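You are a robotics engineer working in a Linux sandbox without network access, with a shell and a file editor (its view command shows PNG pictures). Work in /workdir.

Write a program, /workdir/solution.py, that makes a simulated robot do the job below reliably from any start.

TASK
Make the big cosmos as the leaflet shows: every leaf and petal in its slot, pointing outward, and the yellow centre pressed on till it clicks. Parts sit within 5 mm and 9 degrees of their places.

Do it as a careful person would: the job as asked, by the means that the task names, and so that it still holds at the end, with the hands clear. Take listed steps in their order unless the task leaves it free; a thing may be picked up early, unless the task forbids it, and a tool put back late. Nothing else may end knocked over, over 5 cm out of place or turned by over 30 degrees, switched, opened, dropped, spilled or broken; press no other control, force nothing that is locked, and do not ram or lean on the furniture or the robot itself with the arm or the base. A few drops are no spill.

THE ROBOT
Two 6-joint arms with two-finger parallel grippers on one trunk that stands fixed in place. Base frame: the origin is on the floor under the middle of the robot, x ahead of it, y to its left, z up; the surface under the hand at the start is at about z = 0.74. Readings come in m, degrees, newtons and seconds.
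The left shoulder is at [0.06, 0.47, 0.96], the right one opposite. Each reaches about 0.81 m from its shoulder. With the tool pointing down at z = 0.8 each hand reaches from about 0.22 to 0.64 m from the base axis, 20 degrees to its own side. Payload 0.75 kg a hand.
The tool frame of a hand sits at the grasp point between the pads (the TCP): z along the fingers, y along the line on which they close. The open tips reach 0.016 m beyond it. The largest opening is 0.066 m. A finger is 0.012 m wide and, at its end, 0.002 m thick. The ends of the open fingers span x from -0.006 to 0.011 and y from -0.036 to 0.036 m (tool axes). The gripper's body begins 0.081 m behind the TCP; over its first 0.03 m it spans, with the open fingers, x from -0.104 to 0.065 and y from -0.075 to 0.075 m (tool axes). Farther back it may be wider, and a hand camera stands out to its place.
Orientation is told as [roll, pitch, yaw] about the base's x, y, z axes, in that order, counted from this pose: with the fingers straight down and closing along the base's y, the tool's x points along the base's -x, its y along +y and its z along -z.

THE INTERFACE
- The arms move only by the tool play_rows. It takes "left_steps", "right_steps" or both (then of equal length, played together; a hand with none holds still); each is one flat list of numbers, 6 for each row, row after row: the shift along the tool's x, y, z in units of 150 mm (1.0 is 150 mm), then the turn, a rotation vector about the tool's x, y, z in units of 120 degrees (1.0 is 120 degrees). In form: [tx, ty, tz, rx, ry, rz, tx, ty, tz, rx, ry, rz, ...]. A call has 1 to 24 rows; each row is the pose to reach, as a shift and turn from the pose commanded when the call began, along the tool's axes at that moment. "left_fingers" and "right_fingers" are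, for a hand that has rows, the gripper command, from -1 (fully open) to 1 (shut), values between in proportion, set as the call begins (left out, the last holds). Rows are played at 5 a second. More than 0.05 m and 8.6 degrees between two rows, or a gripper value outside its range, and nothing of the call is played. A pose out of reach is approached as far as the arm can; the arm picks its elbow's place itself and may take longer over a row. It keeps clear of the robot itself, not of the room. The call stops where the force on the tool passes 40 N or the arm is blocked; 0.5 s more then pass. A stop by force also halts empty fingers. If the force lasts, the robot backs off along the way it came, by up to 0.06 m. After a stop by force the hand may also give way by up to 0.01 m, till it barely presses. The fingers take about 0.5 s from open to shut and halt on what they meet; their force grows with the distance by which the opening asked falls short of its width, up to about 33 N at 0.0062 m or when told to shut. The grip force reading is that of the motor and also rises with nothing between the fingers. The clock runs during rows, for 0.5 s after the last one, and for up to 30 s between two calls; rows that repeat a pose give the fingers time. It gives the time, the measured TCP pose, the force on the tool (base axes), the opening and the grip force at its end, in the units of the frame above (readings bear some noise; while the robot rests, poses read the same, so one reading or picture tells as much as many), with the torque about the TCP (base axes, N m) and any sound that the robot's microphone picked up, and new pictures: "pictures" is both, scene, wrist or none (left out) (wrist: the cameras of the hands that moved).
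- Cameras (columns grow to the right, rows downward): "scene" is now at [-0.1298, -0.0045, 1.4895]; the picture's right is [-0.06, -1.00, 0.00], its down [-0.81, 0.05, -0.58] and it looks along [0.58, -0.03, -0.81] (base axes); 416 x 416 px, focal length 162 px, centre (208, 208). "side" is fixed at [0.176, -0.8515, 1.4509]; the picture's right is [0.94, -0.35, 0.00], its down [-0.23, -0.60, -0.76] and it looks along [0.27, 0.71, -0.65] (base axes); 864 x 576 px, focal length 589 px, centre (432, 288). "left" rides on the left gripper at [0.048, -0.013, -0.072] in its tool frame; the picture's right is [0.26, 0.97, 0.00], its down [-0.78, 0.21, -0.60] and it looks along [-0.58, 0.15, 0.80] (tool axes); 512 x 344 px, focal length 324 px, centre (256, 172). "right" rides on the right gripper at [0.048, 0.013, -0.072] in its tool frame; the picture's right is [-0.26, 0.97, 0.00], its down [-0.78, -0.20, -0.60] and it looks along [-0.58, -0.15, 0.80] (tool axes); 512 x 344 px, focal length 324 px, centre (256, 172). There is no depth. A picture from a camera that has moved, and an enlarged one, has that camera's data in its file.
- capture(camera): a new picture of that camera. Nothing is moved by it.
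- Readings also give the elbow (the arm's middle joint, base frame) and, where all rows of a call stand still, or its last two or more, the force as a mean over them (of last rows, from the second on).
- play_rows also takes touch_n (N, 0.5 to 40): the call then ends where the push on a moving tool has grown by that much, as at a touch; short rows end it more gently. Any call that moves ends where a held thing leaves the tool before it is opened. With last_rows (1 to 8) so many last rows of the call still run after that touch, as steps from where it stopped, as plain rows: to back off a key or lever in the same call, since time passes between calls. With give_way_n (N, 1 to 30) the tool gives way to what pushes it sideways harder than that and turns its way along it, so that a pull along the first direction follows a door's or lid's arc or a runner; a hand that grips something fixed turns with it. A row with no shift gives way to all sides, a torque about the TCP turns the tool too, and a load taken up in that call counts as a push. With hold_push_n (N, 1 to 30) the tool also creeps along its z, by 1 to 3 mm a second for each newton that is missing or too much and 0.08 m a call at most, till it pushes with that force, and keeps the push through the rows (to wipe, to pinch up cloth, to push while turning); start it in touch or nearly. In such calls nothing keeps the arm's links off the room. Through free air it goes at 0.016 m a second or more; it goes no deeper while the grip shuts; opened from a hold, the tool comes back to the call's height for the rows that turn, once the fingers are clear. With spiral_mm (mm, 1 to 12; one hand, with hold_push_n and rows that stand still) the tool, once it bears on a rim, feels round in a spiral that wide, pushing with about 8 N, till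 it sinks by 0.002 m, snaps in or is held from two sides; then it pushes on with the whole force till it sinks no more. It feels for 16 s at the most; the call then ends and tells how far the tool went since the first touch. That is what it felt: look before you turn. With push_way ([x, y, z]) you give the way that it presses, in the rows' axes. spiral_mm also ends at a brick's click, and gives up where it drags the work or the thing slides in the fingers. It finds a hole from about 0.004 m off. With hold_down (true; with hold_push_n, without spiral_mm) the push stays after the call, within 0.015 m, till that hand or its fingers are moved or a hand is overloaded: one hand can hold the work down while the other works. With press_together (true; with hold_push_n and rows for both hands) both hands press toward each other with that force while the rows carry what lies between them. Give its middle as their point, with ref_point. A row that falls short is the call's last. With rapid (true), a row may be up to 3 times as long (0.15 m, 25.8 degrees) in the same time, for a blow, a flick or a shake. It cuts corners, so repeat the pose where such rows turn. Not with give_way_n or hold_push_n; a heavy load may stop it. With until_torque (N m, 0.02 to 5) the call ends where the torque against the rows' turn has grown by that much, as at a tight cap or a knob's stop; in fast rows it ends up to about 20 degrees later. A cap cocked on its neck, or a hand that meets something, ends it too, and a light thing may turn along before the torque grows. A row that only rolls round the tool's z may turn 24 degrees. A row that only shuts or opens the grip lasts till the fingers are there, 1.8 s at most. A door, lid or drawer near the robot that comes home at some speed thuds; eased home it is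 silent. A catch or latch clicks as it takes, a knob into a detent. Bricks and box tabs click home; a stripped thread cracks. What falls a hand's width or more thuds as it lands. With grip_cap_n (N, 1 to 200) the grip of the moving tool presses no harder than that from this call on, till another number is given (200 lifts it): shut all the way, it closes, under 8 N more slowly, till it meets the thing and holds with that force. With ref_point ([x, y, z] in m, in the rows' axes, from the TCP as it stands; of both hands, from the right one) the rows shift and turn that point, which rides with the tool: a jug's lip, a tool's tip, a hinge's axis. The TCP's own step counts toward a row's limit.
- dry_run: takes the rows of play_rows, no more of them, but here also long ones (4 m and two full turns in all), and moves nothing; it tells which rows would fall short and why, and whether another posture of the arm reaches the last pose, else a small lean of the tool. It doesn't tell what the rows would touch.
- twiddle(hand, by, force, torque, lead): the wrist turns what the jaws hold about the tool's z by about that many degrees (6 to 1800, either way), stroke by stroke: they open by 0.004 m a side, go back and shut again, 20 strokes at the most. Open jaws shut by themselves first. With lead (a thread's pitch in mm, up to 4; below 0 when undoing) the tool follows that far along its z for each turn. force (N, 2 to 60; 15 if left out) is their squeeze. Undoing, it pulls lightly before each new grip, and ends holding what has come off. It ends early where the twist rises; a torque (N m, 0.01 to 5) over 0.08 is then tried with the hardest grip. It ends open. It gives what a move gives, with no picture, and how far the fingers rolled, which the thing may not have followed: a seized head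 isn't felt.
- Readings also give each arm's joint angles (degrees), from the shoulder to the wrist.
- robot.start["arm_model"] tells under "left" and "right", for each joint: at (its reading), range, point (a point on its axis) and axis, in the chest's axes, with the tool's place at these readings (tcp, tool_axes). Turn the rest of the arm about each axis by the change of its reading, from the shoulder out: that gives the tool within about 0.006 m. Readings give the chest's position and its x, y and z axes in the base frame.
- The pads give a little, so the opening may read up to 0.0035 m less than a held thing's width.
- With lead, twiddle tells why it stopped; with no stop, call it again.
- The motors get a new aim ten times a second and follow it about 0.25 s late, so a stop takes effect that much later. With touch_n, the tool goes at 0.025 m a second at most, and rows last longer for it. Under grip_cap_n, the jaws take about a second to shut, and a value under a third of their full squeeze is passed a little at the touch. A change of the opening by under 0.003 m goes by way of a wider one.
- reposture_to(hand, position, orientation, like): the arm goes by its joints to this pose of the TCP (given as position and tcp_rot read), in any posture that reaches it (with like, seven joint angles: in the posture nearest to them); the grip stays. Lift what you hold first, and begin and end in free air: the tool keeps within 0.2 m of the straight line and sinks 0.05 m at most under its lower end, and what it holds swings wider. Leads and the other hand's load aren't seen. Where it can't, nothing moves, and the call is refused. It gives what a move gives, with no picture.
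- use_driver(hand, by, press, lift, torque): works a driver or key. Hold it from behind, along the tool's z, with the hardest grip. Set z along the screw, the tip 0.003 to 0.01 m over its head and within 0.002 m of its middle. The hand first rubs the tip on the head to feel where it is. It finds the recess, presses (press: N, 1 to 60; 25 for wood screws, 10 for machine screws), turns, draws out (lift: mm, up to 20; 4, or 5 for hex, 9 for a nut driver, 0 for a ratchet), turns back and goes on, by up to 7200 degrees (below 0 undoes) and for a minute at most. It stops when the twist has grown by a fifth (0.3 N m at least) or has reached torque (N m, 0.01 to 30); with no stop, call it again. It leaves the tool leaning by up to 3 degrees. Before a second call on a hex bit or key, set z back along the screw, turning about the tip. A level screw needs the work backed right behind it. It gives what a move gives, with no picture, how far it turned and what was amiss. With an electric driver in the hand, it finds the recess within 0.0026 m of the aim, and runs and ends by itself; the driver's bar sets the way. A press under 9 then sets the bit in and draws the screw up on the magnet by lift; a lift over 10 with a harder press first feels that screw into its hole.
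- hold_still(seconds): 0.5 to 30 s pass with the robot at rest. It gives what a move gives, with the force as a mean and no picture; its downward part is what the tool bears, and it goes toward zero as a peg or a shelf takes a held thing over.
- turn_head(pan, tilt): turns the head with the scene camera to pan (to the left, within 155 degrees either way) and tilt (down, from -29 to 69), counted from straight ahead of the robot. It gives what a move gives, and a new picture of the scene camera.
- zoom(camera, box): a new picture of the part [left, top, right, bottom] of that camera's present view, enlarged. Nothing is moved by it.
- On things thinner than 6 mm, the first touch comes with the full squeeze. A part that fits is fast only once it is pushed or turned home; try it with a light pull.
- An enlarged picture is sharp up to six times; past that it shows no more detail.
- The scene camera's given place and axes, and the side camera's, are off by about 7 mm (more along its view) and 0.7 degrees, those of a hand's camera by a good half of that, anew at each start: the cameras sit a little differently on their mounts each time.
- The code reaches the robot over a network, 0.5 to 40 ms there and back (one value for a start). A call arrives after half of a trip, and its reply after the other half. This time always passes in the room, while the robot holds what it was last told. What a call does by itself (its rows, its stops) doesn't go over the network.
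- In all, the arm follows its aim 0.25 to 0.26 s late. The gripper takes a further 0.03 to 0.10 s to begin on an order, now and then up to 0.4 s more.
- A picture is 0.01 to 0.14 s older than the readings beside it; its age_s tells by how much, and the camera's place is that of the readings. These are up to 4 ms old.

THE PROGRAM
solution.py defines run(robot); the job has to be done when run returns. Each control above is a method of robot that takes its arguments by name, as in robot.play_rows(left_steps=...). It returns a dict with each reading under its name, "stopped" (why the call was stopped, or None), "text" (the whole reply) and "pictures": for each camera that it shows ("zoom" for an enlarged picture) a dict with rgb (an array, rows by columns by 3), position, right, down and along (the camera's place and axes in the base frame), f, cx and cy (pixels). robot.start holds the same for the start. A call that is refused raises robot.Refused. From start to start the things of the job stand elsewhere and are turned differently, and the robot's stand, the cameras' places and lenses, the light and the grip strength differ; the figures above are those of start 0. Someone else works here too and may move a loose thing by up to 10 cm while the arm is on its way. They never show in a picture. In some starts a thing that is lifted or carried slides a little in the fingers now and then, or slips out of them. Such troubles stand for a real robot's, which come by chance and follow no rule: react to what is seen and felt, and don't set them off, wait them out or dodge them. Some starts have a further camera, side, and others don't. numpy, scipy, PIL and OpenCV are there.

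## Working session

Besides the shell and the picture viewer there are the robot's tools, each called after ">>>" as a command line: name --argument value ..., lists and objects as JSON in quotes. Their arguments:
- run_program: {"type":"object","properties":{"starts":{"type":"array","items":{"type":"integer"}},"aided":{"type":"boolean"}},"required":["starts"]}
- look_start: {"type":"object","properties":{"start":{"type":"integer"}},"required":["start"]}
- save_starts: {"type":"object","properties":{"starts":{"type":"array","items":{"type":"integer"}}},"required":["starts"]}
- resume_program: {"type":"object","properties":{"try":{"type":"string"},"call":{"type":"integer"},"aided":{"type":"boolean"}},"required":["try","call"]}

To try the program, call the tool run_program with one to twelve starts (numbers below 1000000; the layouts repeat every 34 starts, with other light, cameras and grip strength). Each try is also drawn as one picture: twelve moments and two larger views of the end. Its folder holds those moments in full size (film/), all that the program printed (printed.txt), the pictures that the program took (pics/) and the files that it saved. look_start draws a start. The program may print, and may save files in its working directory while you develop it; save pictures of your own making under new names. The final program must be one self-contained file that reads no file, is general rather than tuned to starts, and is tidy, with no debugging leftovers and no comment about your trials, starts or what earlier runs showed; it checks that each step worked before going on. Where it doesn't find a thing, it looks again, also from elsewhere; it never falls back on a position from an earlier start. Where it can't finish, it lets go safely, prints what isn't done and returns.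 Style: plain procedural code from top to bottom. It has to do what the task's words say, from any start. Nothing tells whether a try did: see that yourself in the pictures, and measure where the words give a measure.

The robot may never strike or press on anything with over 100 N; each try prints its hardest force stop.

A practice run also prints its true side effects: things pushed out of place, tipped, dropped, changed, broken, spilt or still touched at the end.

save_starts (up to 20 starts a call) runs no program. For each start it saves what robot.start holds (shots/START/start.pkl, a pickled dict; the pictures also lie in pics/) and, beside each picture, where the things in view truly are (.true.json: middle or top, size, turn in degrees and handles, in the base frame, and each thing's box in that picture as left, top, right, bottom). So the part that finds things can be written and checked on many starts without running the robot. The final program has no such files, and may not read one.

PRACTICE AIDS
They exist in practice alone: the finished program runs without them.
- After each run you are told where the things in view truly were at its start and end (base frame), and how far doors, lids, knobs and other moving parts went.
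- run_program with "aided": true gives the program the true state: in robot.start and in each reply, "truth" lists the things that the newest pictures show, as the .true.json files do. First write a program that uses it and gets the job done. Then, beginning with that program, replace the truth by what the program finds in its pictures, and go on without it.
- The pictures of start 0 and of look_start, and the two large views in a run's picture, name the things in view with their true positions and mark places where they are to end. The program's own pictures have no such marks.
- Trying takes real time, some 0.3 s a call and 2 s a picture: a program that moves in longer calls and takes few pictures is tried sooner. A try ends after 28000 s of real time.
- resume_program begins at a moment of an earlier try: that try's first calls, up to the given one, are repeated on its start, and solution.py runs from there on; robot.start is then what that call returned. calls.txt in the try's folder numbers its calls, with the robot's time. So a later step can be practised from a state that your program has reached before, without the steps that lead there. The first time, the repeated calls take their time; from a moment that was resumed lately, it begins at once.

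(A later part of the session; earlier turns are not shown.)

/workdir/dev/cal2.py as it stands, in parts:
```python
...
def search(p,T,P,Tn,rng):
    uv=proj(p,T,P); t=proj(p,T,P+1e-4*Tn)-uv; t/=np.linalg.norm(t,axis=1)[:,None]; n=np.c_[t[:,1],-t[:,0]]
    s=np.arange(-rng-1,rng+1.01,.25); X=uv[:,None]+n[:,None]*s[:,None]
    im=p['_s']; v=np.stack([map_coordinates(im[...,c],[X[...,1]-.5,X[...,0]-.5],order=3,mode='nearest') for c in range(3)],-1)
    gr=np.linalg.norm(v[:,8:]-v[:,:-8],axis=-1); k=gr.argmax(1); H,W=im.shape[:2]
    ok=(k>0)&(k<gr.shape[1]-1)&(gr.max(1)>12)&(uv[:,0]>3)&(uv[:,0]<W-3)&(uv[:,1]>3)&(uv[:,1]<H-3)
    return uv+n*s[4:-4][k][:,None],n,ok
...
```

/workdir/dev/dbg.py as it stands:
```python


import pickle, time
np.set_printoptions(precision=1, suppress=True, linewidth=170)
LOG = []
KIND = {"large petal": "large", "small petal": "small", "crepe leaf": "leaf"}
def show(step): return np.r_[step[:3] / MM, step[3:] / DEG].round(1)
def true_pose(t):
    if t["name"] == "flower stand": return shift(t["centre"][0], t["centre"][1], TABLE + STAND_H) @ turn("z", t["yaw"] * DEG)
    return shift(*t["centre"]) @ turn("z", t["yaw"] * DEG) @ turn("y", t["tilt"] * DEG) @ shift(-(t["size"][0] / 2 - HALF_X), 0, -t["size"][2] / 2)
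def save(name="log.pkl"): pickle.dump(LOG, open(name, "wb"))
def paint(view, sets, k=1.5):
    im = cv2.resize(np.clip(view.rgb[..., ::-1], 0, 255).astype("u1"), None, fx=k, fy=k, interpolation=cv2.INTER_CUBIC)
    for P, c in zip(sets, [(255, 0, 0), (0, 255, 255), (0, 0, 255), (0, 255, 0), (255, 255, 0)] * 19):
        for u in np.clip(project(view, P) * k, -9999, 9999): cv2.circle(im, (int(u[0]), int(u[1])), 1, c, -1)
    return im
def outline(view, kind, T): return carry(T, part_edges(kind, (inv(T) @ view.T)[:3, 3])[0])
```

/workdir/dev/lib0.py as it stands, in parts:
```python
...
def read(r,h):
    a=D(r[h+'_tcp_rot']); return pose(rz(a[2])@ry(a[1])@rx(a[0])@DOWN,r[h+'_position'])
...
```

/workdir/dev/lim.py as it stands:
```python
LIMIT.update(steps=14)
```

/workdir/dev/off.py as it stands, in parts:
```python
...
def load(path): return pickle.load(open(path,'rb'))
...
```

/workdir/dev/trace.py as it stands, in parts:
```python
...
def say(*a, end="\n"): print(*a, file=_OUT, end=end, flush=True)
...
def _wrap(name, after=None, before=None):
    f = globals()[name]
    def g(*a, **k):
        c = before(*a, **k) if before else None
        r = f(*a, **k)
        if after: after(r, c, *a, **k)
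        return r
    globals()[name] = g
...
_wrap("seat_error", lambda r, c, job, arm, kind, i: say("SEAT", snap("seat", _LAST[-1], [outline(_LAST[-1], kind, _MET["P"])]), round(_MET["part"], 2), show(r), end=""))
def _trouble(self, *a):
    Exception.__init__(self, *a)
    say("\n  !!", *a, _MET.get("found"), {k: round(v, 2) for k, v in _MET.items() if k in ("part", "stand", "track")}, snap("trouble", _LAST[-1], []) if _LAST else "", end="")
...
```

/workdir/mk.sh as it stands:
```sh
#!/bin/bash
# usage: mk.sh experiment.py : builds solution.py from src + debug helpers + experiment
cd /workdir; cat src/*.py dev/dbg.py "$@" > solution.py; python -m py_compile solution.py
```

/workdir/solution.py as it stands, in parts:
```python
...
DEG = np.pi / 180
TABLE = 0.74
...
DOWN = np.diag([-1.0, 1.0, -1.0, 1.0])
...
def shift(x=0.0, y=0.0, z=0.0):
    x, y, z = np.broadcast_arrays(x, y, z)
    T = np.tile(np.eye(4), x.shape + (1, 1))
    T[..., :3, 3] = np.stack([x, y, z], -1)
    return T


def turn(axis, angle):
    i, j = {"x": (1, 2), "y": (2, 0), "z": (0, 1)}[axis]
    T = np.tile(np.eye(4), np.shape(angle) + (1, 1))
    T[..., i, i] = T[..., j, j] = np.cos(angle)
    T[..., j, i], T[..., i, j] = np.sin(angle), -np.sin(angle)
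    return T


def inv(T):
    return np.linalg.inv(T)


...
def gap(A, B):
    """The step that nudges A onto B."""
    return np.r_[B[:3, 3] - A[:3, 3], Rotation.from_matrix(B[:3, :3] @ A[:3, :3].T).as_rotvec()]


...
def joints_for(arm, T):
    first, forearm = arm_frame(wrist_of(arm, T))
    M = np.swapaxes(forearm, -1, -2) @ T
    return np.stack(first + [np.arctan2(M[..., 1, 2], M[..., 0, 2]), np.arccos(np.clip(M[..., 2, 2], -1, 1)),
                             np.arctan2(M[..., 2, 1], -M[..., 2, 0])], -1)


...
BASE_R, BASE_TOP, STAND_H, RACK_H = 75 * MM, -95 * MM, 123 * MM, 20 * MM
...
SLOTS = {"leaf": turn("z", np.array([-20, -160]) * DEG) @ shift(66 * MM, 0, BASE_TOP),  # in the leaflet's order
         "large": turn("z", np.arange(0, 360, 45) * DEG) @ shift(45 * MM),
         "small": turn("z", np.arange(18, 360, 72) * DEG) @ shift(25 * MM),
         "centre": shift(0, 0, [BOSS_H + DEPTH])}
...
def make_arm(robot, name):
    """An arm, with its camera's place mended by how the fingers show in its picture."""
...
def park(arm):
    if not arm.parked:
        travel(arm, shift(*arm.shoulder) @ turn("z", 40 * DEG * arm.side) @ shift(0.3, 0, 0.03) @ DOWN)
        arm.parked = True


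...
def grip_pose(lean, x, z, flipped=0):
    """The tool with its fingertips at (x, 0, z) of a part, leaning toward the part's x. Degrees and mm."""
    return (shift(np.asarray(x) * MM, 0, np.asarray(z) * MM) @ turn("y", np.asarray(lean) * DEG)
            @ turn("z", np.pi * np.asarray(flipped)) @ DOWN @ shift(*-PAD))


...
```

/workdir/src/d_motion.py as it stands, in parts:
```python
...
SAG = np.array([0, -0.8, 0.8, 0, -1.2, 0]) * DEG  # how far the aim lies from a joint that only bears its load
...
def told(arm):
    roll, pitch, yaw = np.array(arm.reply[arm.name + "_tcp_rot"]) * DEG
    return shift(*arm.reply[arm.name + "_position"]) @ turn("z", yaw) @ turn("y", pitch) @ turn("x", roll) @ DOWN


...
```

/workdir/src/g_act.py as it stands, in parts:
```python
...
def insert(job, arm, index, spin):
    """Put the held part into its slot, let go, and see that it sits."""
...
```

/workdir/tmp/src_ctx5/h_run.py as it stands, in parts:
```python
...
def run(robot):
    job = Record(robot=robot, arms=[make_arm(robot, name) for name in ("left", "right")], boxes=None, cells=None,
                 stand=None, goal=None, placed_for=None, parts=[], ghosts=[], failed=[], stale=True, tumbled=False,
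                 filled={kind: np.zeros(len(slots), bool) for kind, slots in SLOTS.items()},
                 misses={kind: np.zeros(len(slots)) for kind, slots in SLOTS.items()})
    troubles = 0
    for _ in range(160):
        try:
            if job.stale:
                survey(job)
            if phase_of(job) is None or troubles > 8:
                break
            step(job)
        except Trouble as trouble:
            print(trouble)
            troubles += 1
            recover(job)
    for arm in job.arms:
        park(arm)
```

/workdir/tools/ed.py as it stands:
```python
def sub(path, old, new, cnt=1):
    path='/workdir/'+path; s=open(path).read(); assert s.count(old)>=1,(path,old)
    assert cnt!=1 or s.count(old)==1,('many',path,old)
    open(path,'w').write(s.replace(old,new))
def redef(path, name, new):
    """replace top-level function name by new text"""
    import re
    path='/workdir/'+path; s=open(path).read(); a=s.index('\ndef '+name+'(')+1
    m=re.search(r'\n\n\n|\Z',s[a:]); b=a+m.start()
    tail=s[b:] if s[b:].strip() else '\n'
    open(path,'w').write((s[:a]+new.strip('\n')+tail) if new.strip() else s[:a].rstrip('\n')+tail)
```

```bash
cd /workdir; cat runs/016_start0/dev.txt
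```

```text
[25s/9] SURVEY #0 stand [522.   6.] -68 le1.00 le0.94 la0.99 la0.95 la0.95 la0.94 la0.94 la0.93 la0.91 la0.90 sm1.01 sm1.00 sm0.97 sm0.95 sm0.88 ce0.87
[29s/9] TAKE right small [378.  -9.] tilt48 grip -34f[-1.5  0.  20. ] askew0 cost1.11 w0.495 see #1 [0.86, 0.35] [  8.   5.  -8. -16.   7.   2.] 
[41s/36] TAKE left small [375. -13.] tilt31 grip -34[-1.5  0.  20. ] askew0 cost0.95 w0.565 see #2 [0.98] [ 6.  7. 12. 15. -4. -1.] fol #3 0.92 [ 3.  1. -1. -0. -1. -0.] fol #4 0.9 [ 1.  0.  0.  0. -0.  0.] at [-0.5  0.6 -0.2] shut10.6 held #5 0.84 -35[-2.7  0.4 19.6] d [-1.3 -0.6  0. ] 
[60s/65] SET DOWN [450. 475. 742.] 60
[71s/80] SLIDE to [325. -32.] -15 stand #6 0.94 tr2.07 [-0.8  5.4  0.   2.1] stand #7 0.91 tr1.86 [-0.  -1.7 -0.2 -0.4] at [-0.2  0.6 -0.6] shut15.6 
[115s/109] SURVEY #8 stand [321. -34.] -15 le1.00 le0.94 la0.99 la0.97 la0.95 la0.95 la0.94 la0.94 la0.92 la0.90 sm0.99 sm0.95 sm0.87 sm0.85 sm0.81 ce0.87
[118s/109] TAKE right leaf [ 413. -284.] tilt3 grip 5f[33.  0. 37.] askew0 cost0.00 w0.454 see #9 [0.9] [ 9.  1. -1. -0.  1.  3.] fol #10 0.91 [-2.  3. -1. -0. -0. -0.] fol #11 0.93 [-1.  1. -1.  0. -0.  0.] at [0.3 0.  0.1] shut39.1 held #12 0.88 5f[35.4  0.1 36.3] d [-3.   0.1 -0.5] 
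[140s/146] INSERT leaf 1 w0.452 held #13 0.84  d [0.3 0.1 0.1] stand #14 0.93 tr2.19 [-1.6 12.1 -0.2  2.7] held #15 0.88  d [ 0.2 -0.1 -0. ] stand #17 0.96  [-1.5  1.7  1.   0.6] held #18 0.88  d [-0. -0.  0.] stand #19 0.88  [ 0.7 -1.8 -0.6  0. ] 
    PUSH from [-0.2 -0.5  5.6] T[-0.9 -1.9  6.   0.   0.  -0. ] sunk [-0.2 -0.8 -0.1] 5x held #20 0.86  d [-0.   0.1 -0. ] held #21 0.86  d [-1.6 -0.2 -1.1] => True [  0.6  -0.5 -13.4] T[ -0.8  -0.2 -12.7  -0.    2.    0. ] stand #22 0.85  [ 0.4  1.1  0.1 -0.6] SEAT #23 0.93 [ 0.3 -0.5  1.1 -0.1  3.4 -0.2]
[170s/170] TAKE right leaf [ 350. -448.] tilt34 grip 5f[33.  0. 37.] askew0 cost0.10 w0.406 see #24 [0.96] [-5.  0.  4. -1.  3.  4.] fol #25 0.93 [-5.  2. -6.  0.  0. -0.] fol #26 0.91 [ 2.  1. -0.  0. -0.  0.] at [-1.8  0.1 -3.8] shut39.2 held #27 0.91 5f[35.7 -0.4 39.4] d [-3.7 -3.5 -0.9] 
[187s/191] INSERT leaf 0 w0.532 
  !! the right arm did not get where it was sent [0.96] {'stand': 0.85, 'part': 0.56, 'track': 2.19} #28
  !! the right arm did not get where it was sent [0.96] {'stand': 0.85, 'part': 0.56, 'track': 2.19} #29
  !! the right arm did not get where it was sent [0.96] {'stand': 0.85, 'part': 0.56, 'track': 2.19} #30
  !! the right arm did not get where it was sent [0.96] {'stand': 0.85, 'part': 0.56, 'track': 2.19} #31
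  !! the right arm did not get where it was sent [0.96] {'stand': 0.85, 'part': 0.56, 'track': 2.19} #32
  !! the right arm did not get where it was sent [0.96] {'stand': 0.85, 'part': 0.56, 'track': 2.19} #33
  !! the right arm did not get where it was sent [0.96] {'stand': 0.85, 'part': 0.56, 'track': 2.19} #34
  !! the right arm did not get where it was sent [0.96] {'stand': 0.85, 'part': 0.56, 'track': 2.19} #35
  !! the right arm did not get where it was sent [0.96] {'stand': 0.85, 'part': 0.56, 'track': 2.19} #36
  !! the right arm did not get where it was sent [0.96] {'stand': 0.85, 'part': 0.56, 'track': 2.19} #37
  !! the right arm did not get where it was sent [0.96] {'stand': 0.85, 'part': 0.56, 'track': 2.19} #38
  !! the right arm did not get where it was sent [0.96] {'stand': 0.85, 'part': 0.56, 'track': 2.19} #39
  !! the right arm did not get where it was sent [0.96] {'stand': 0.85, 'part': 0.56, 'track': 2.19} #40
  !! the right arm did not get where it was sent [0.96] {'stand': 0.85, 'part': 0.56, 'track': 2.19} #41
  !! the right arm did not get where it was sent [0.96] {'stand': 0.85, 'part': 0.56, 'track': 2.19} #42
  !! the right arm did not get where it was sent [0.96] {'stand': 0.85, 'part': 0.56, 'track': 2.19} #43
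  !! the right arm did not get where it was sent [0.96] {'stand': 0.85, 'part': 0.56, 'track': 2.19} #44
  !! the right arm did not get where it was sent [0.96] {'stand': 0.85, 'part': 0.56, 'track': 2.19} #45
  !! the right arm did not get where it was sent [0.96] {'stand': 0.85, 'part': 0.56, 'track': 2.19} #46
  !! the right arm did not get where it was sent [0.96] {'stand': 0.85, 'part': 0.56, 'track': 2.19} #47
  !! the right arm did not get where it was sent [0.96] {'stand': 0.85, 'part': 0.56, 'track': 2.19} #48
  !! the right arm did not get where it was sent [0.96] {'stand': 0.85, 'part': 0.56, 'track': 2.19} #49
  !! the right arm did not get where it was sent [0.96] {'stand': 0.85, 'part': 0.56, 'track': 2.19} #50
  !! the right arm did not get where it was sent [0.96] {'stand': 0.85, 'part': 0.56, 'track': 2.19} #51
  !! the right arm did not get where it was sent [0.96] {'stand': 0.85, 'part': 0.56, 'track': 2.19} #52
  !! the right arm did not get where it was sent [0.96] {'stand': 0.85, 'part': 0.56, 'track': 2.19} #53
  !! the right arm did not get where it was sent [0.96] {'stand': 0.85, 'part': 0.56, 'track': 2.19} #54
  !! the right arm did not get where it was sent [0.96] {'stand': 0.85, 'part': 0.56, 'track': 2.19} #55
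  !! the right arm did not get where it was sent [0.96] {'stand': 0.85, 'part': 0.56, 'track': 2.19} #56
  !! the right arm did not get where it was sent [0.96] {'stand': 0.85, 'part': 0.56, 'track': 2.19} #57
  !! the right arm did not get where it was sent [0.96] {'stand': 0.85, 'part': 0.56, 'track': 2.19} #58
  !! the right arm did not get where it was sent [0.96] {'stand': 0.85, 'part': 0.56, 'track': 2.19} #59
  !! the right arm did not get where it was sent [0.96] {'stand': 0.85, 'part': 0.56, 'track': 2.19} #60
  !! the right arm did not get where it was sent [0.96] {'stand': 0.85, 'part': 0.56, 'track': 2.19} #61
  !! the right arm did not get where it was sent [0.96] {'stand': 0.85, 'part': 0.56, 'track': 2.19} #62
  !! the right arm did not get where it was sent [0.96] {'stand': 0.85, 'part': 0.56, 'track': 2.19} #63
  !! the right arm did not get where it was sent [0.96] {'stand': 0.85, 'part': 0.56, 'track': 2.19} #64
  !! the right arm did not get where it was sent [0.96] {'stand': 0.85, 'part': 0.56, 'track': 2.19} #65
  !! the right arm did not get where it was sent [0.96] {'stand': 0.85, 'part': 0.56, 'track': 2.19} #66
  !! the right arm did not get where it was sent [0.96] {'stand': 0.85, 'part': 0.56, 'track': 2.19} #67
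  !! the right arm did not get where it was sent [0.96] {'stand': 0.85, 'part': 0.56, 'track': 2.19} #68
  !! the right arm did not get where it was sent [0.96] {'stand': 0.85, 'part': 0.56, 'track': 2.19} #69
  !! the right arm did not get where it was sent [0.96] {'stand': 0.85, 'part': 0.56, 'track': 2.19} #70
  !! the right arm did not get where it was sent [0.96] {'stand': 0.85, 'part': 0.56, 'track': 2.19} #71
  !! the right arm did not get where it was sent [0.96] {'stand': 0.85, 'part': 0.56, 'track': 2.19} #72
  !! the right arm did not get where it was sent [0.96] {'stand': 0.85, 'part': 0.56, 'track': 2.19} #73
  !! the right arm did not get where it was sent [0.96] {'stand': 0.85, 'part': 0.56, 'track': 2.19} #74
  !! the right arm did not get where it was sent [0.96] {'stand': 0.85, 'part': 0.56, 'track': 2.19} #75
  !! the right arm did not get where it was sent [0.96] {'stand': 0.85, 'part': 0.56, 'track': 2.19} #76
  !! the right arm did not get where it was sent [0.96] {'stand': 0.85, 'part': 0.56, 'track': 2.19} #77
  !! the right arm did not get where it was sent [0.96] {'stand': 0.85, 'part': 0.56, 'track': 2.19} #78
[319s/341] SURVEY #79 stand [322. -33.] -16 la0.99 la0.98 la0.95 la0.94 la0.94 la0.93 la0.91 la0.90 sm0.99 sm0.95 sm0.89 sm0.86 sm0.80 ce0.88
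[319s/341] END 
```

```bash
cd /workdir; awk '$2>180 && $2<215' runs/016_start0/calls.txt | tr '\n' ';'; cat > dev/e11.py <<'EOF'

def run(robot):
    print(robot.start["text"][:1500])
    r = robot.hold_still(seconds=0.5); print(r["right_joint angles"], r["right_position"], r["right_tcp_rot"])
EOF
./mk.sh dev/e11.py; python - <<'EOF'
import pickle,sys
exec(open('/workdir/solution.py').read())
L=pickle.load(open('/workdir/runs/016_start0/log.pkl','rb'))
arm=Record(shoulder=np.array([.06,-.47,.96]))
for i in (23,24,25,26,27): print(i,np.degrees(joints_for(arm,L[i]['tool'])))
EOF
```

```text
95 183.1 s play_rows;96 183.1 s capture;97 184.1 s play_rows;98 184.1 s capture;99 185.0 s play_rows;100 185.7 s play_rows;101 186.4 s play_rows;102 187.1 s play_rows;103 187.8 s play_rows;104 189.4 s play_rows;105 190.8 s play_rows;106 190.8 s capture;107 195.5 s play_rows;108 196.2 s play_rows;109 197.1 s play_rows;110 197.8 s play_rows;111 202.8 s play_rows;112 206.4 s play_rows;113 207.1 s play_rows;114 207.8 s play_rows;115 212.6 s play_rows;116 213.6 s play_rows;23 [72.5 28.9 91.1 -5.3 57.9 67.2]
24 [  -1.7    5.   122.7   -3.7   42.7 -164.1]
25 [ -19.3   35.6  101.4   20.7   78.6 -150.7]
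26 [ -18.    36.5  104.1   22.2   74.3 -152.6]
27 [ -17.4   31.1  104.6   23.1   78.6 -151.7]
```

>>> resume_program --try "016_start0" --call 107

```text
start 0: the program ran to its end; ended at 197 s after 1 calls; force stops 0; side effects: cosmos leaf1 is still touched; picture: runs/017_start0/film.png
truly, at the start (base frame, m): flower stand middle [0.524, 0.013, 0.816], turned -68.0 degrees; large petal middle [0.315, 0.1, 0.742], turned 3.0 degrees; large petal middle [0.337, 0.349, 0.749], turned -4.0 degrees; large petal middle [0.355, 0.258, 0.767], turned -4.0 degrees; large petal middle [0.35, 0.188, 0.767], turned -4.0 degrees; large petal middle [0.544, 0.373, 0.767], turned -11.0 degrees; large petal middle [0.531, 0.305, 0.767], turned -11.0 degrees; large petal middle [0.519, 0.236, 0.767], turned -11.0 degrees; large petal middle [0.506, 0.167, 0.767], turned -11.0 degrees; small petal middle [0.364, -0.033, 0.742], turned -122.0 degrees; small petal middle [0.606, -0.144, 0.742], turned -1.0 degrees; small petal middle [0.317, -0.189, 0.752], turned -5.0 degrees; small petal middle [0.34, -0.291, 0.772], turned 0.0 degrees; small petal middle [0.445, -0.173, 0.742], turned 81.0 degrees; crepe leaf middle [0.453, -0.274, 0.77], turned -1.0 degrees; crepe leaf middle [0.375, -0.478, 0.742], turned -61.0 degrees
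truly, at the end (base frame, m): flower stand middle [0.325, -0.024, 0.816], turned -16.0 degrees; large petal middle [0.315, 0.1, 0.742], turned 3.0 degrees; large petal middle [0.337, 0.349, 0.749], turned -4.0 degrees; large petal middle [0.355, 0.258, 0.767], turned -4.0 degrees; large petal middle [0.35, 0.188, 0.767], turned -4.0 degrees; large petal middle [0.544, 0.373, 0.767], turned -11.0 degrees; large petal middle [0.531, 0.305, 0.767], turned -11.0 degrees; large petal middle [0.519, 0.236, 0.767], turned -11.0 degrees; large petal middle [0.506, 0.167, 0.767], turned -11.0 degrees; small petal middle [0.318, -0.112, 0.757], turned 180.0 degrees; small petal middle [0.606, -0.144, 0.742], turned -1.0 degrees; small petal middle [0.308, -0.199, 0.752], turned -2.0 degrees; small petal middle [0.338, -0.305, 0.772], turned 3.0 degrees; small petal middle [0.445, -0.173, 0.742], turned 81.0 degrees; crepe leaf middle [0.221, -0.032, 0.781], turned -176.0 degrees; crepe leaf middle [0.48, -0.057, 0.973], turned -33.0 degrees
time_s: 195.9
left_position: [0.2894, 0.6587, 0.9934]
left_tcp_rot: [0.3, 1.3, 39.7]
left_force: [-0.1, 0.0, 0.3]
left_wrist_torque: [0.0, -0.01, 0.0]
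left_opening: 0.0276
left_grip_force: 0.0
left_joint angles: [-39.2, -9.2, 0.0, 113.2, -0.3, 77.4, 0.6]
left_elbow: [0.0685, 0.4755, 1.2631]
right_position: [0.4742, -0.0579, 1.0012]
right_tcp_rot: [-8.2, -0.1, 148.3]
right_force: [-1.2, -1.5, -0.2]
right_wrist_torque: [-0.01, 0.02, 0.0]
right_opening: 0.0394
right_grip_force: 33.3
right_joint angles: [44.1, 53.9, 0.0, 14.6, 2.1, 103.5, -103.6]
right_elbow: [0.2593, -0.2761, 1.0884]
right hand out of reach, approached as far as the arm can: row 18 (row 18: the arm is stretched; short by 0.01 m and 1.0 degrees)
right joints allow a turn about the tool's z of: [270.0, -70.0]
chest position: [-0.0001, -0.0, 0.9603]
chest axes: [[1.0, 0.0, 0.0], [0.0, 1.0, 0.0], [0.0, 0.0, 1.0]]
head pan, tilt: [0.0, 50.0]
[44.1, 53.9, 0.0, 14.6, 2.1, 103.5, -103.5] [0.4743, -0.0579, 1.0011] [-8.2, -0.1, 148.2]
```

```bash
cd /workdir; python - <<'EOF'
import pickle,sys
exec(open('/workdir/solution.py').read())
arm=Record(shoulder=np.array([.06,-.47,.96]))
T=shift(.325,-.032,TABLE+STAND_H)@turn('z',-15*DEG)@SLOTS['leaf'][0]@shift(.035,0,.125)@grip_pose(5,35.7,39.4,1)
print(np.degrees(joints_for(arm,T)),T[:3,3])
EOF
```

```text
[  42.    36.1   57.5    4.9   87.6 -103.3] [ 0.4 -0.1  0.9]
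```

```bash
cd /workdir; cat > dev/e11.py <<'EOF'
EOF
python - <<'EOF'
import sys; sys.path.insert(0,'tools')
from ed import *
sub('dev/trace.py','''def _trouble(self''','''def _played(r, c, arm, aims, *a, **k):
    t = [l for l in arm.reply["text"].split("\\n") if not l.startswith(("time_s", "left_", "right_", "chest", "head")) and "allow a turn" not in l]
    qa, qr = joints_for(arm, aims[-1]), joints_for(arm, told(arm))
    if t or abs(qa - qr - SAG).max() > 3 * DEG: say("\\n      [[", t, "aim", qa / DEG, "lag", (qa - qr) / DEG, "sag", arm.sag / DEG, "]]", end=" ")
_wrap("play", _played)
def _trouble(self''')
sub('src/h_run.py','''            troubles += 1
''','''            troubles += 1
            if troubles > 8:
                break
''')
EOF
./mk.sh dev/trace.py dev/lim.py; python - <<'EOF'
import pickle,numpy as np
s=pickle.load(open('/workdir/shots/0/start.pkl','rb'))
print([ (j['range']) for j in s['arm_model']['right']['joints']] if 'joints' in s['arm_model']['right'] else s['arm_model']['right'])
EOF
```

```text
{'at': [43.04, 16.87, 0.0, 81.05, 0.03, 83.03, 42.75], 'range': [[-175.0, 175.0], [-104.0, 70.0], [0.0, 0.0], [2.0, 178.0], [-175.0, 175.0], [-105.0, 126.0], [-175.0, 175.0]], 'point': [[0.06, -0.47, -0.0481], [0.06, -0.47, 0.0], [0.06, -0.47, 0.0], [0.1653, -0.3717, 0.2698], [0.3101, -0.2365, 0.2423], [0.3824, -0.1689, 0.2285], [0.3811, -0.17, 0.1238]], 'axis': [[0.0, 0.0, 1.0], [-0.6825, 0.7309, 0.0], [0.0, 0.0, 0.0], [-0.6825, 0.7309, 0.0], [0.7239, 0.676, -0.1377], [-0.6824, 0.7309, 0.0006], [-0.0125, -0.0108, -0.9999]], 'slides': [False, False, False, False, False, False, False], 'tcp': [0.38, -0.1711, 0.0288], 'tool_axes': [[-0.9999, -0.0041, 0.0117], [-0.0043, 0.9999, -0.0108], [-0.0117, -0.0108, -0.9999]]}
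```

>>> run_program --starts '[0]' --aided true

```text
start 0: the program ran to its end; ended at 364 s after 224 calls; force stops 0; side effects: cosmos large5 is still touched; picture: runs/018_start0/film.png
truly, at the start (base frame, m): flower stand middle [0.524, 0.013, 0.816], turned -68.0 degrees; large petal middle [0.315, 0.1, 0.742], turned 3.0 degrees; large petal middle [0.337, 0.349, 0.749], turned -4.0 degrees; large petal middle [0.355, 0.258, 0.767], turned -4.0 degrees; large petal middle [0.35, 0.188, 0.767], turned -4.0 degrees; large petal middle [0.544, 0.373, 0.767], turned -11.0 degrees; large petal middle [0.531, 0.305, 0.767], turned -11.0 degrees; large petal middle [0.519, 0.236, 0.767], turned -11.0 degrees; large petal middle [0.506, 0.167, 0.767], turned -11.0 degrees; small petal middle [0.364, -0.033, 0.742], turned -122.0 degrees; small petal middle [0.606, -0.144, 0.742], turned -1.0 degrees; small petal middle [0.317, -0.189, 0.752], turned -5.0 degrees; small petal middle [0.34, -0.291, 0.772], turned 0.0 degrees; small petal middle [0.445, -0.173, 0.742], turned 81.0 degrees; crepe leaf middle [0.453, -0.274, 0.77], turned -1.0 degrees; crepe leaf middle [0.375, -0.478, 0.742], turned -61.0 degrees
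truly, at the end (base frame, m): flower stand middle [0.327, -0.013, 0.816], turned -46.0 degrees; large petal middle [0.375, 0.497, 0.742], turned 61.0 degrees; large petal middle [0.337, 0.349, 0.749], turned -4.0 degrees; large petal middle [0.355, 0.258, 0.767], turned -4.0 degrees; large petal middle [0.35, 0.188, 0.767], turned -4.0 degrees; large petal middle [0.543, 0.374, 0.767], turned -10.0 degrees; large petal middle [0.532, 0.304, 0.81], turned -10.0 degrees; large petal middle [0.518, 0.236, 0.767], turned -10.0 degrees; large petal middle [0.505, 0.167, 0.767], turned -10.0 degrees; small petal middle [0.332, -0.387, 0.752], turned 84.0 degrees; small petal middle [0.606, -0.144, 0.742], turned -1.0 degrees; small petal middle [0.402, -0.384, 0.752], turned 56.0 degrees; small petal middle [0.34, -0.291, 0.772], turned 0.0 degrees; small petal middle [0.445, -0.173, 0.742], turned 81.0 degrees; crepe leaf middle [0.233, 0.032, 0.781], turned 154.0 degrees; crepe leaf middle [0.37, -0.108, 0.781], turned -66.0 degrees
```

```bash
cd /workdir; cut -c1-700 runs/018_start0/dev.txt | head -70
```

```text
[21s/9] SURVEY #0 stand [522.   6.] -68 le0.98 le0.94 la0.98 la0.95 la0.94 la0.94 la0.94 la0.93 la0.91 la0.89 sm1.01 sm1.00 sm0.95 sm0.91 sm0.80 ce0.87
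[23s/9] TAKE right small [379. -10.] tilt47 grip -34f[-1.5  0.  20. ] askew0 cost1.11 w0.499 see #1 [0.88, 0.35] [  7.   5.  -6. -12.   4.   2.] fol #2 0.84 [-2.  0.  6.  0. -3. -1.] fol #3 0.77 [-1.  1. -0.  1. -2. -1.] at [-0.6 -0.4 -0.1] shut11.1 held #4 1.0 -43f[-1.5  0.3 24.3] d [-6.   2.2  1.4] 
[43s/42] SET DOWN [ 325. -425.  742.] 90
[54s/56] SLIDE to [325. -32.] -15 stand #5 0.94 tr2.04 [4.  9.8 1.4 2. ] stand #6 0.92 tr2.05 [-0.3 -0.7 -0.4 -0.3] at [ 0.2 -1.6  0.9] shut15.5 
[94s/89] SURVEY #7 stand [321. -35.] -15 le0.98 le0.95 la0.98 la0.98 la0.95 la0.95 la0.94 la0.92 la0.92 la0.89 sm1.00 sm0.95 sm0.95 sm0.94 sm0.89 ce0.87
[96s/89] TAKE right leaf [ 413. -283.] tilt3 grip 5f[33.  0. 37.] askew0 cost0.02 w0.454 see #8 [0.85] [ 5. -2. -7.  0.  5.  3.] fol #9 0.92 [-1.  4.  2. -1. -4. -0.] fol #10 0.91 [ 0.  2.  0.  0. -0.  0.] at [-0.   0.3  0.1] shut39.0 held #11 0.9 5f[34.2 -0.  35.9] d [-1.4 -0.8 -1.1] 
[116s/121] INSERT leaf 1 w0.449 held #12 0.88  d [ 0.1 -0.   0. ] stand #13 0.95 tr2.25 [-3.  10.5 -2.   2.7] 
      [[ ["right hand out of reach, approached as far as the arm can: row 6 (row 6: the arm would meet the robot's body; short by 0.01 m and 0.0 degrees)"] aim [76.3 28.6 96.5 -8.8 52.7 73.8] lag [ 0.3  1.9  0.7 -0.6 -2.4  0.7] sag [-0.  -0.5  0.4  0.1 -0.8  0. ] ]] held #14 0.9  d [-0.  0.  0.] stand #16 0.96  [-1.   1.6  1.2  0.7] held #17 0.88  d [-0.  0. -0.] stand #18 0.9  [ 0.6 -2.4 -1.1 -0.1] 
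    PUSH from [ 0.2 -0.3  5.2] T[-0.7  0.1  6.   0.   0.  -0. ] sunk [ 0.5  0.  -1.1] 5x held #19 0.9  d [-0.1  0.  -0. ] held #20 0.9  d [-1.2  0.  -0.8] => True [  0.6  -1.4 -12.6] T[ -0.7   0.1 -11.7  -0.    2.    1. ] stand #21 0.91  [ 0.1  1.   0.7 -0.2] SEAT #22 0.93 [ 0.5  0.2  1.  -0.4  3.4 -0.3]
[145s/144] TAKE right leaf [ 350. -448.] tilt34 grip 5f[33.  0. 37.] askew0 cost0.08 w0.405 see #23 [0.94] [-8. -1. -3. -7.  2.  6.] fol #24 0.93 [-2.  0. -1.  6.  1. -2.] fol #25 0.92 [ 0.  2. -1.  0. -0. -0.] at [ 0.3  0.  -0.5] shut39.2 held #26 0.88 5f[33.8  0.5 34.9] d [-1.3  0.3 -2.2] 
[161s/163] INSERT leaf 0 w0.509 held #27 0.88  d [-0.1 -0.   0. ] stand #28 0.93 tr2.11 [  0.1 -11.6  -0.7  -1.2] held #29 0.9  d [ 0. -0.  0.] stand #31 0.95  [-1.9 -2.4  0.4 -0. ] held #32 0.9  d [ 0. -0.  0.] stand #33 0.9  [ 1.2  1.8 -1.   0. ] 
    PUSH from [1.1 3.1 7.7] T[ 0.7  2.8  8.7 -0.   1.  -0. ] sunk [ 0.3 -0.7 -0.4] 1x held #34 0.9  d [-0.1  0.  -0.1] held #35 0.9  d [-1.1 -0.1 -0.7] => True [ -0.6  -0.4 -12.6] T[  0.4  -0.1 -12.7   0.    2.   -1. ] stand #36 0.85  [-0.7 -1.   0.6  0.4] SEAT #37 0.93 [-0.9 -0.8  1.1  0.6  3.3 -0.3]
[191s/182] TAKE left large [259.  89.] tilt29 grip -48[-0.2  0.  19.5] askew0 cost1.15 w0.411 see #38 [0.86] [ 9.  8. 10. -0.  5.  1.] fol #39 0.94 [ -1.   4. -12.   1.  -8.   1.] fol #40 0.98 [ 2. -0. -1. -0. -1. -0.] at [ 0.8 -0.1 -0.2] shut11.0 held #41 1.0 -48[-0.4 -0.4 19. ] d [-0.  -0.  -0.7] 
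[217s/212] SET DOWN [350. 450. 741.] 60
[230s/223] SLIDE to [340. -21.] -18 stand #42 0.94 tr2.69 [ 0.2  5.3 -3.2 -0.9] stand #43 0.99 tr2.20 [1.7 1.  3.4 0.3] at [-0.9 -1.1  0.4] shut15.5 
[274s/256] SURVEY #44 stand [340. -22.] -18 la0.98 la0.96 la0.95 la0.94 la0.93 la0.92 la0.90 la0.88 sm0.98 sm0.97 sm0.95 sm0.89 sm0.80 ce0.88
[275s/256] SLIDE to [330. -22.] -48 stand #45 0.93 tr2.68 [-0.9  1.9 -2.   2. ] stand #46 0.99 tr2.19 [1.6 0.8 3.2 0.4] at [-0.3  1.  -0.4] shut15.2 
[329s/300] SURVEY #47 stand [325. -20.] -46 la0.98 la0.95 la0.94 la0.94 la0.93 la0.92 la0.90 la0.89 sm1.00 sm0.97 sm0.96 sm0.96 sm0.89 ce0.87
[332s/300] TAKE right small [ 278. -194.] tilt31 grip -34[-1.5  0.  20. ] askew0 cost1.04 w0.353 see #48 [1.02] [-1. -1. -0.  2.  1.  3.] fol #49 0.95 [ 2.  5.  0.  0. -0.  1.] fol #50 0.9 [ 1.  1. -1. -0. -0.  0.] 
      [[ [] aim [ 53.3  25.6 118.2  -8.2  32.7  61.8] lag [ 0.1  2.3 -0.2 -0.8 -2.6  0.8] sag [ 0.2  1.   0.3 -0.8 -2.7  0.9] ]] 
      [[ [] aim [ 53.3  25.6 118.1  -7.8  33.3  61.2] lag [ 0.2  2.2 -0.4 -0.8 -2.1  1. ] sag [ 0.2  1.   0.3 -0.7 -2.5  0.7] ]] 
      [[ [] aim [ 53.3  25.6 118.1  -8.2  33.4  61.9] lag [ 0.2  2.2 -0.4 -1.3 -2.2  1.4] sag [ 0.2  1.   0.2 -0.8 -2.4  1. ] ]] at [ 0.2 -1.  -3. ] shut10.8 held #51 0.97 -34[-1.7 -0.1 21.5] d [ 0.6 -0.7 -1.5] 
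[358s/332] SET DOWN 
      [[ [] aim [ 11.5  16.5 127.6  -1.2  32.4 -43.7] lag [-0.1  2.6  0.2 -0.7 -2.7  0.6] sag [ 0.2  1.   0.1 -1.  -2.4  1.1] ]] 
      [[ [] aim [ 11.7  19.3 127.3  -0.5  29.1 -44.7] lag [ 0.1  2.5 -0.2 -0.4 -3.   0.3] sag [ 0.1  1.  -0.2 -0.6 -2.5  0.5] ]] 
      [[ [] aim [ 11.7  20.7 127.3  -0.4  27.5 -44.5] lag [ 0.2  2.6 -0.2 -0.7 -2.8  1. ] sag [ 0.1  1.  -0.2 -0.6 -2.6  0.5] ]] 
      [[ [] aim [ 11.7  20.7 127.3  -0.4  27.5 -44.5] lag [ 0.1  2.4 -0.1 -0.5 -2.8  0.2] sag [ 0.1  1.  -0.2 -0.6 -2.6  0.5] ]] [ 375. -425.  742.] 60
[373s/343] TAKE left large [481. 304.] tilt4 grip -24[-2.  0. 20.] askew0 cost0.07 w0.382 see #52 [0.86] [3. 3. 3. 4. 1. 2.] fol #53 0.96 [ 0.  2. -5. -3. -2. -0.] fol #54 0.95 [-0. -1. -1. -0. -0. -0.] at [ 0.7 -0.1  0.9] shut10.7 held #55 0.89 -24[-1.3  0.8 17.8] d [ 1.  -0.2 -1.8] 
[394s/364] END 
```

```bash
cd /workdir; ls -l --time-style=full-iso runs/015_start*/{solution.py,log.pkl,film.png} | awk '{print $7,$9}'; cat > dev/e11.py <<'EOF'

def run(robot):
    arms = [make_arm(robot, n) for n in ("left", "right")]
    for a in arms: park(a)
    arm = arms[1]
    for z in (.77, .87, .97):
      for yaw, lean in ((0, 0), (180, 0), (90, 0), (0, -30)):
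        out = []
        for y in (.1, 0, -.1, -.2, -.3, -.45):
            R = turn("y", lean * DEG) @ turn("z", yaw * DEG) @ DOWN
            xs = np.arange(.34, .1, -.015)
            P = [shift(x, y, z) @ R for x in xs]
            rows = [gap(np.eye(4), inv(arm.aim) @ T) / np.repeat([0.15, 120 * DEG], 3) for T in P]
            try: t = robot.dry_run(right_steps=np.ravel(rows).tolist())["text"]
            except robot.Refused as e: t = str(e)
            import re
            m = re.search(r"row (\d+): ([^;]*)", t)
            out.append(f"{xs[int(m[1]) - 1]:.3f}{m[2][-8:]}" if m else "ok")
        print(z, yaw, lean, out)
    print(t)
EOF
./mk.sh dev/e11.py
```

```text
00:00:00.000000000 runs/015_start0/film.png
18:26:14.664883968 runs/015_start0/log.pkl
18:23:45.906653865 runs/015_start0/solution.py
00:00:00.000000000 runs/015_start1/film.png
18:26:21.136490794 runs/015_start1/log.pkl
18:23:45.757674768 runs/015_start1/solution.py
```

>>> run_program --starts '[0]' --aided true

```text
start 0: the program ran to its end; ended at 10 s after 74 calls; force stops 0; side effects: none; picture: runs/019_start0/film.png
truly, at the start (base frame, m): flower stand middle [0.524, 0.013, 0.816], turned -68.0 degrees; large petal middle [0.315, 0.1, 0.742], turned 3.0 degrees; large petal middle [0.337, 0.349, 0.749], turned -4.0 degrees; large petal middle [0.355, 0.258, 0.767], turned -4.0 degrees; large petal middle [0.35, 0.188, 0.767], turned -4.0 degrees; large petal middle [0.544, 0.373, 0.767], turned -11.0 degrees; large petal middle [0.531, 0.305, 0.767], turned -11.0 degrees; large petal middle [0.519, 0.236, 0.767], turned -11.0 degrees; large petal middle [0.506, 0.167, 0.767], turned -11.0 degrees; small petal middle [0.364, -0.033, 0.742], turned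 -122.0 degrees; small petal middle [0.606, -0.144, 0.742], turned -1.0 degrees; small petal middle [0.317, -0.189, 0.752], turned -5.0 degrees; small petal middle [0.34, -0.291, 0.772], turned 0.0 degrees; small petal middle [0.445, -0.173, 0.742], turned 81.0 degrees; crepe leaf middle [0.453, -0.274, 0.77], turned -1.0 degrees; crepe leaf middle [0.375, -0.478, 0.742], turned -61.0 degrees
truly, at the end (base frame, m): flower stand middle [0.524, 0.013, 0.816], turned -68.0 degrees; large petal middle [0.315, 0.1, 0.742], turned 3.0 degrees; large petal middle [0.337, 0.349, 0.749], turned -4.0 degrees; large petal middle [0.355, 0.258, 0.767], turned -4.0 degrees; large petal middle [0.35, 0.188, 0.767], turned -4.0 degrees; large petal middle [0.544, 0.373, 0.767], turned -11.0 degrees; large petal middle [0.531, 0.305, 0.767], turned -11.0 degrees; large petal middle [0.519, 0.236, 0.767], turned -11.0 degrees; large petal middle [0.506, 0.167, 0.767], turned -11.0 degrees; small petal middle [0.364, -0.033, 0.742], turned -122.0 degrees; small petal middle [0.606, -0.144, 0.742], turned -1.0 degrees; small petal middle [0.317, -0.189, 0.752], turned -5.0 degrees; small petal middle [0.34, -0.291, 0.772], turned 0.0 degrees; small petal middle [0.445, -0.173, 0.742], turned 81.0 degrees; crepe leaf middle [0.453, -0.274, 0.77], turned -1.0 degrees; crepe leaf middle [0.375, -0.478, 0.742], turned -61.0 degrees
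0.77 0 0 ['0.340houlder)', "0.190t's body", "0.190t's body", "0.190t's body", "0.190t's body", "0.220t's body"]
0.77 180 0 ['0.340houlder)', '0.340houlder)', '0.340houlder)', '0.340houlder)', '0.340houlder)', '0.340houlder)']
0.77 90 0 ['0.340houlder)', "0.220t's body", "0.220t's body", "0.220t's body", "0.220t's body", "0.235t's body"]
0.77 0 -30 ["0.265t's body", "0.265t's body", "0.265t's body", "0.265t's body", "0.265t's body", "0.265t's body"]
0.87 0 0 ['0.340tretched', 'ok', 'ok', 'ok', 'ok', "0.160t's body"]
0.87 180 0 ['0.340houlder)', '0.340houlder)', '0.340houlder)', '0.340houlder)', '0.340houlder)', '0.340houlder)']
0.87 90 0 ['0.340tretched', 'ok', 'ok', 'ok', 'ok', "0.190t's body"]
0.87 0 -30 ['ok', 'ok', 'ok', 'ok', 'ok', "0.220t's body"]
0.97 0 0 ['0.340tretched', 'ok', 'ok', 'ok', 'ok', "0.100t's body"]
0.97 180 0 ['0.340houlder)', '0.340houlder)', '0.340houlder)', '0.340houlder)', '0.340houlder)', '0.340houlder)']
0.97 90 0 ['0.340tretched', 'ok', 'ok', 'ok', 'ok', "0.115t's body"]
0.97 0 -30 ['0.340tretched', 'ok', 'ok', 'ok', 'ok', "0.160t's body"]
right hand would fall short: row 13, 14, 15, 16, 17 (row 13: the arm would meet the robot's body; short by 0.003 m and 0.0 degrees; another posture of the arm reaches the last pose)
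```

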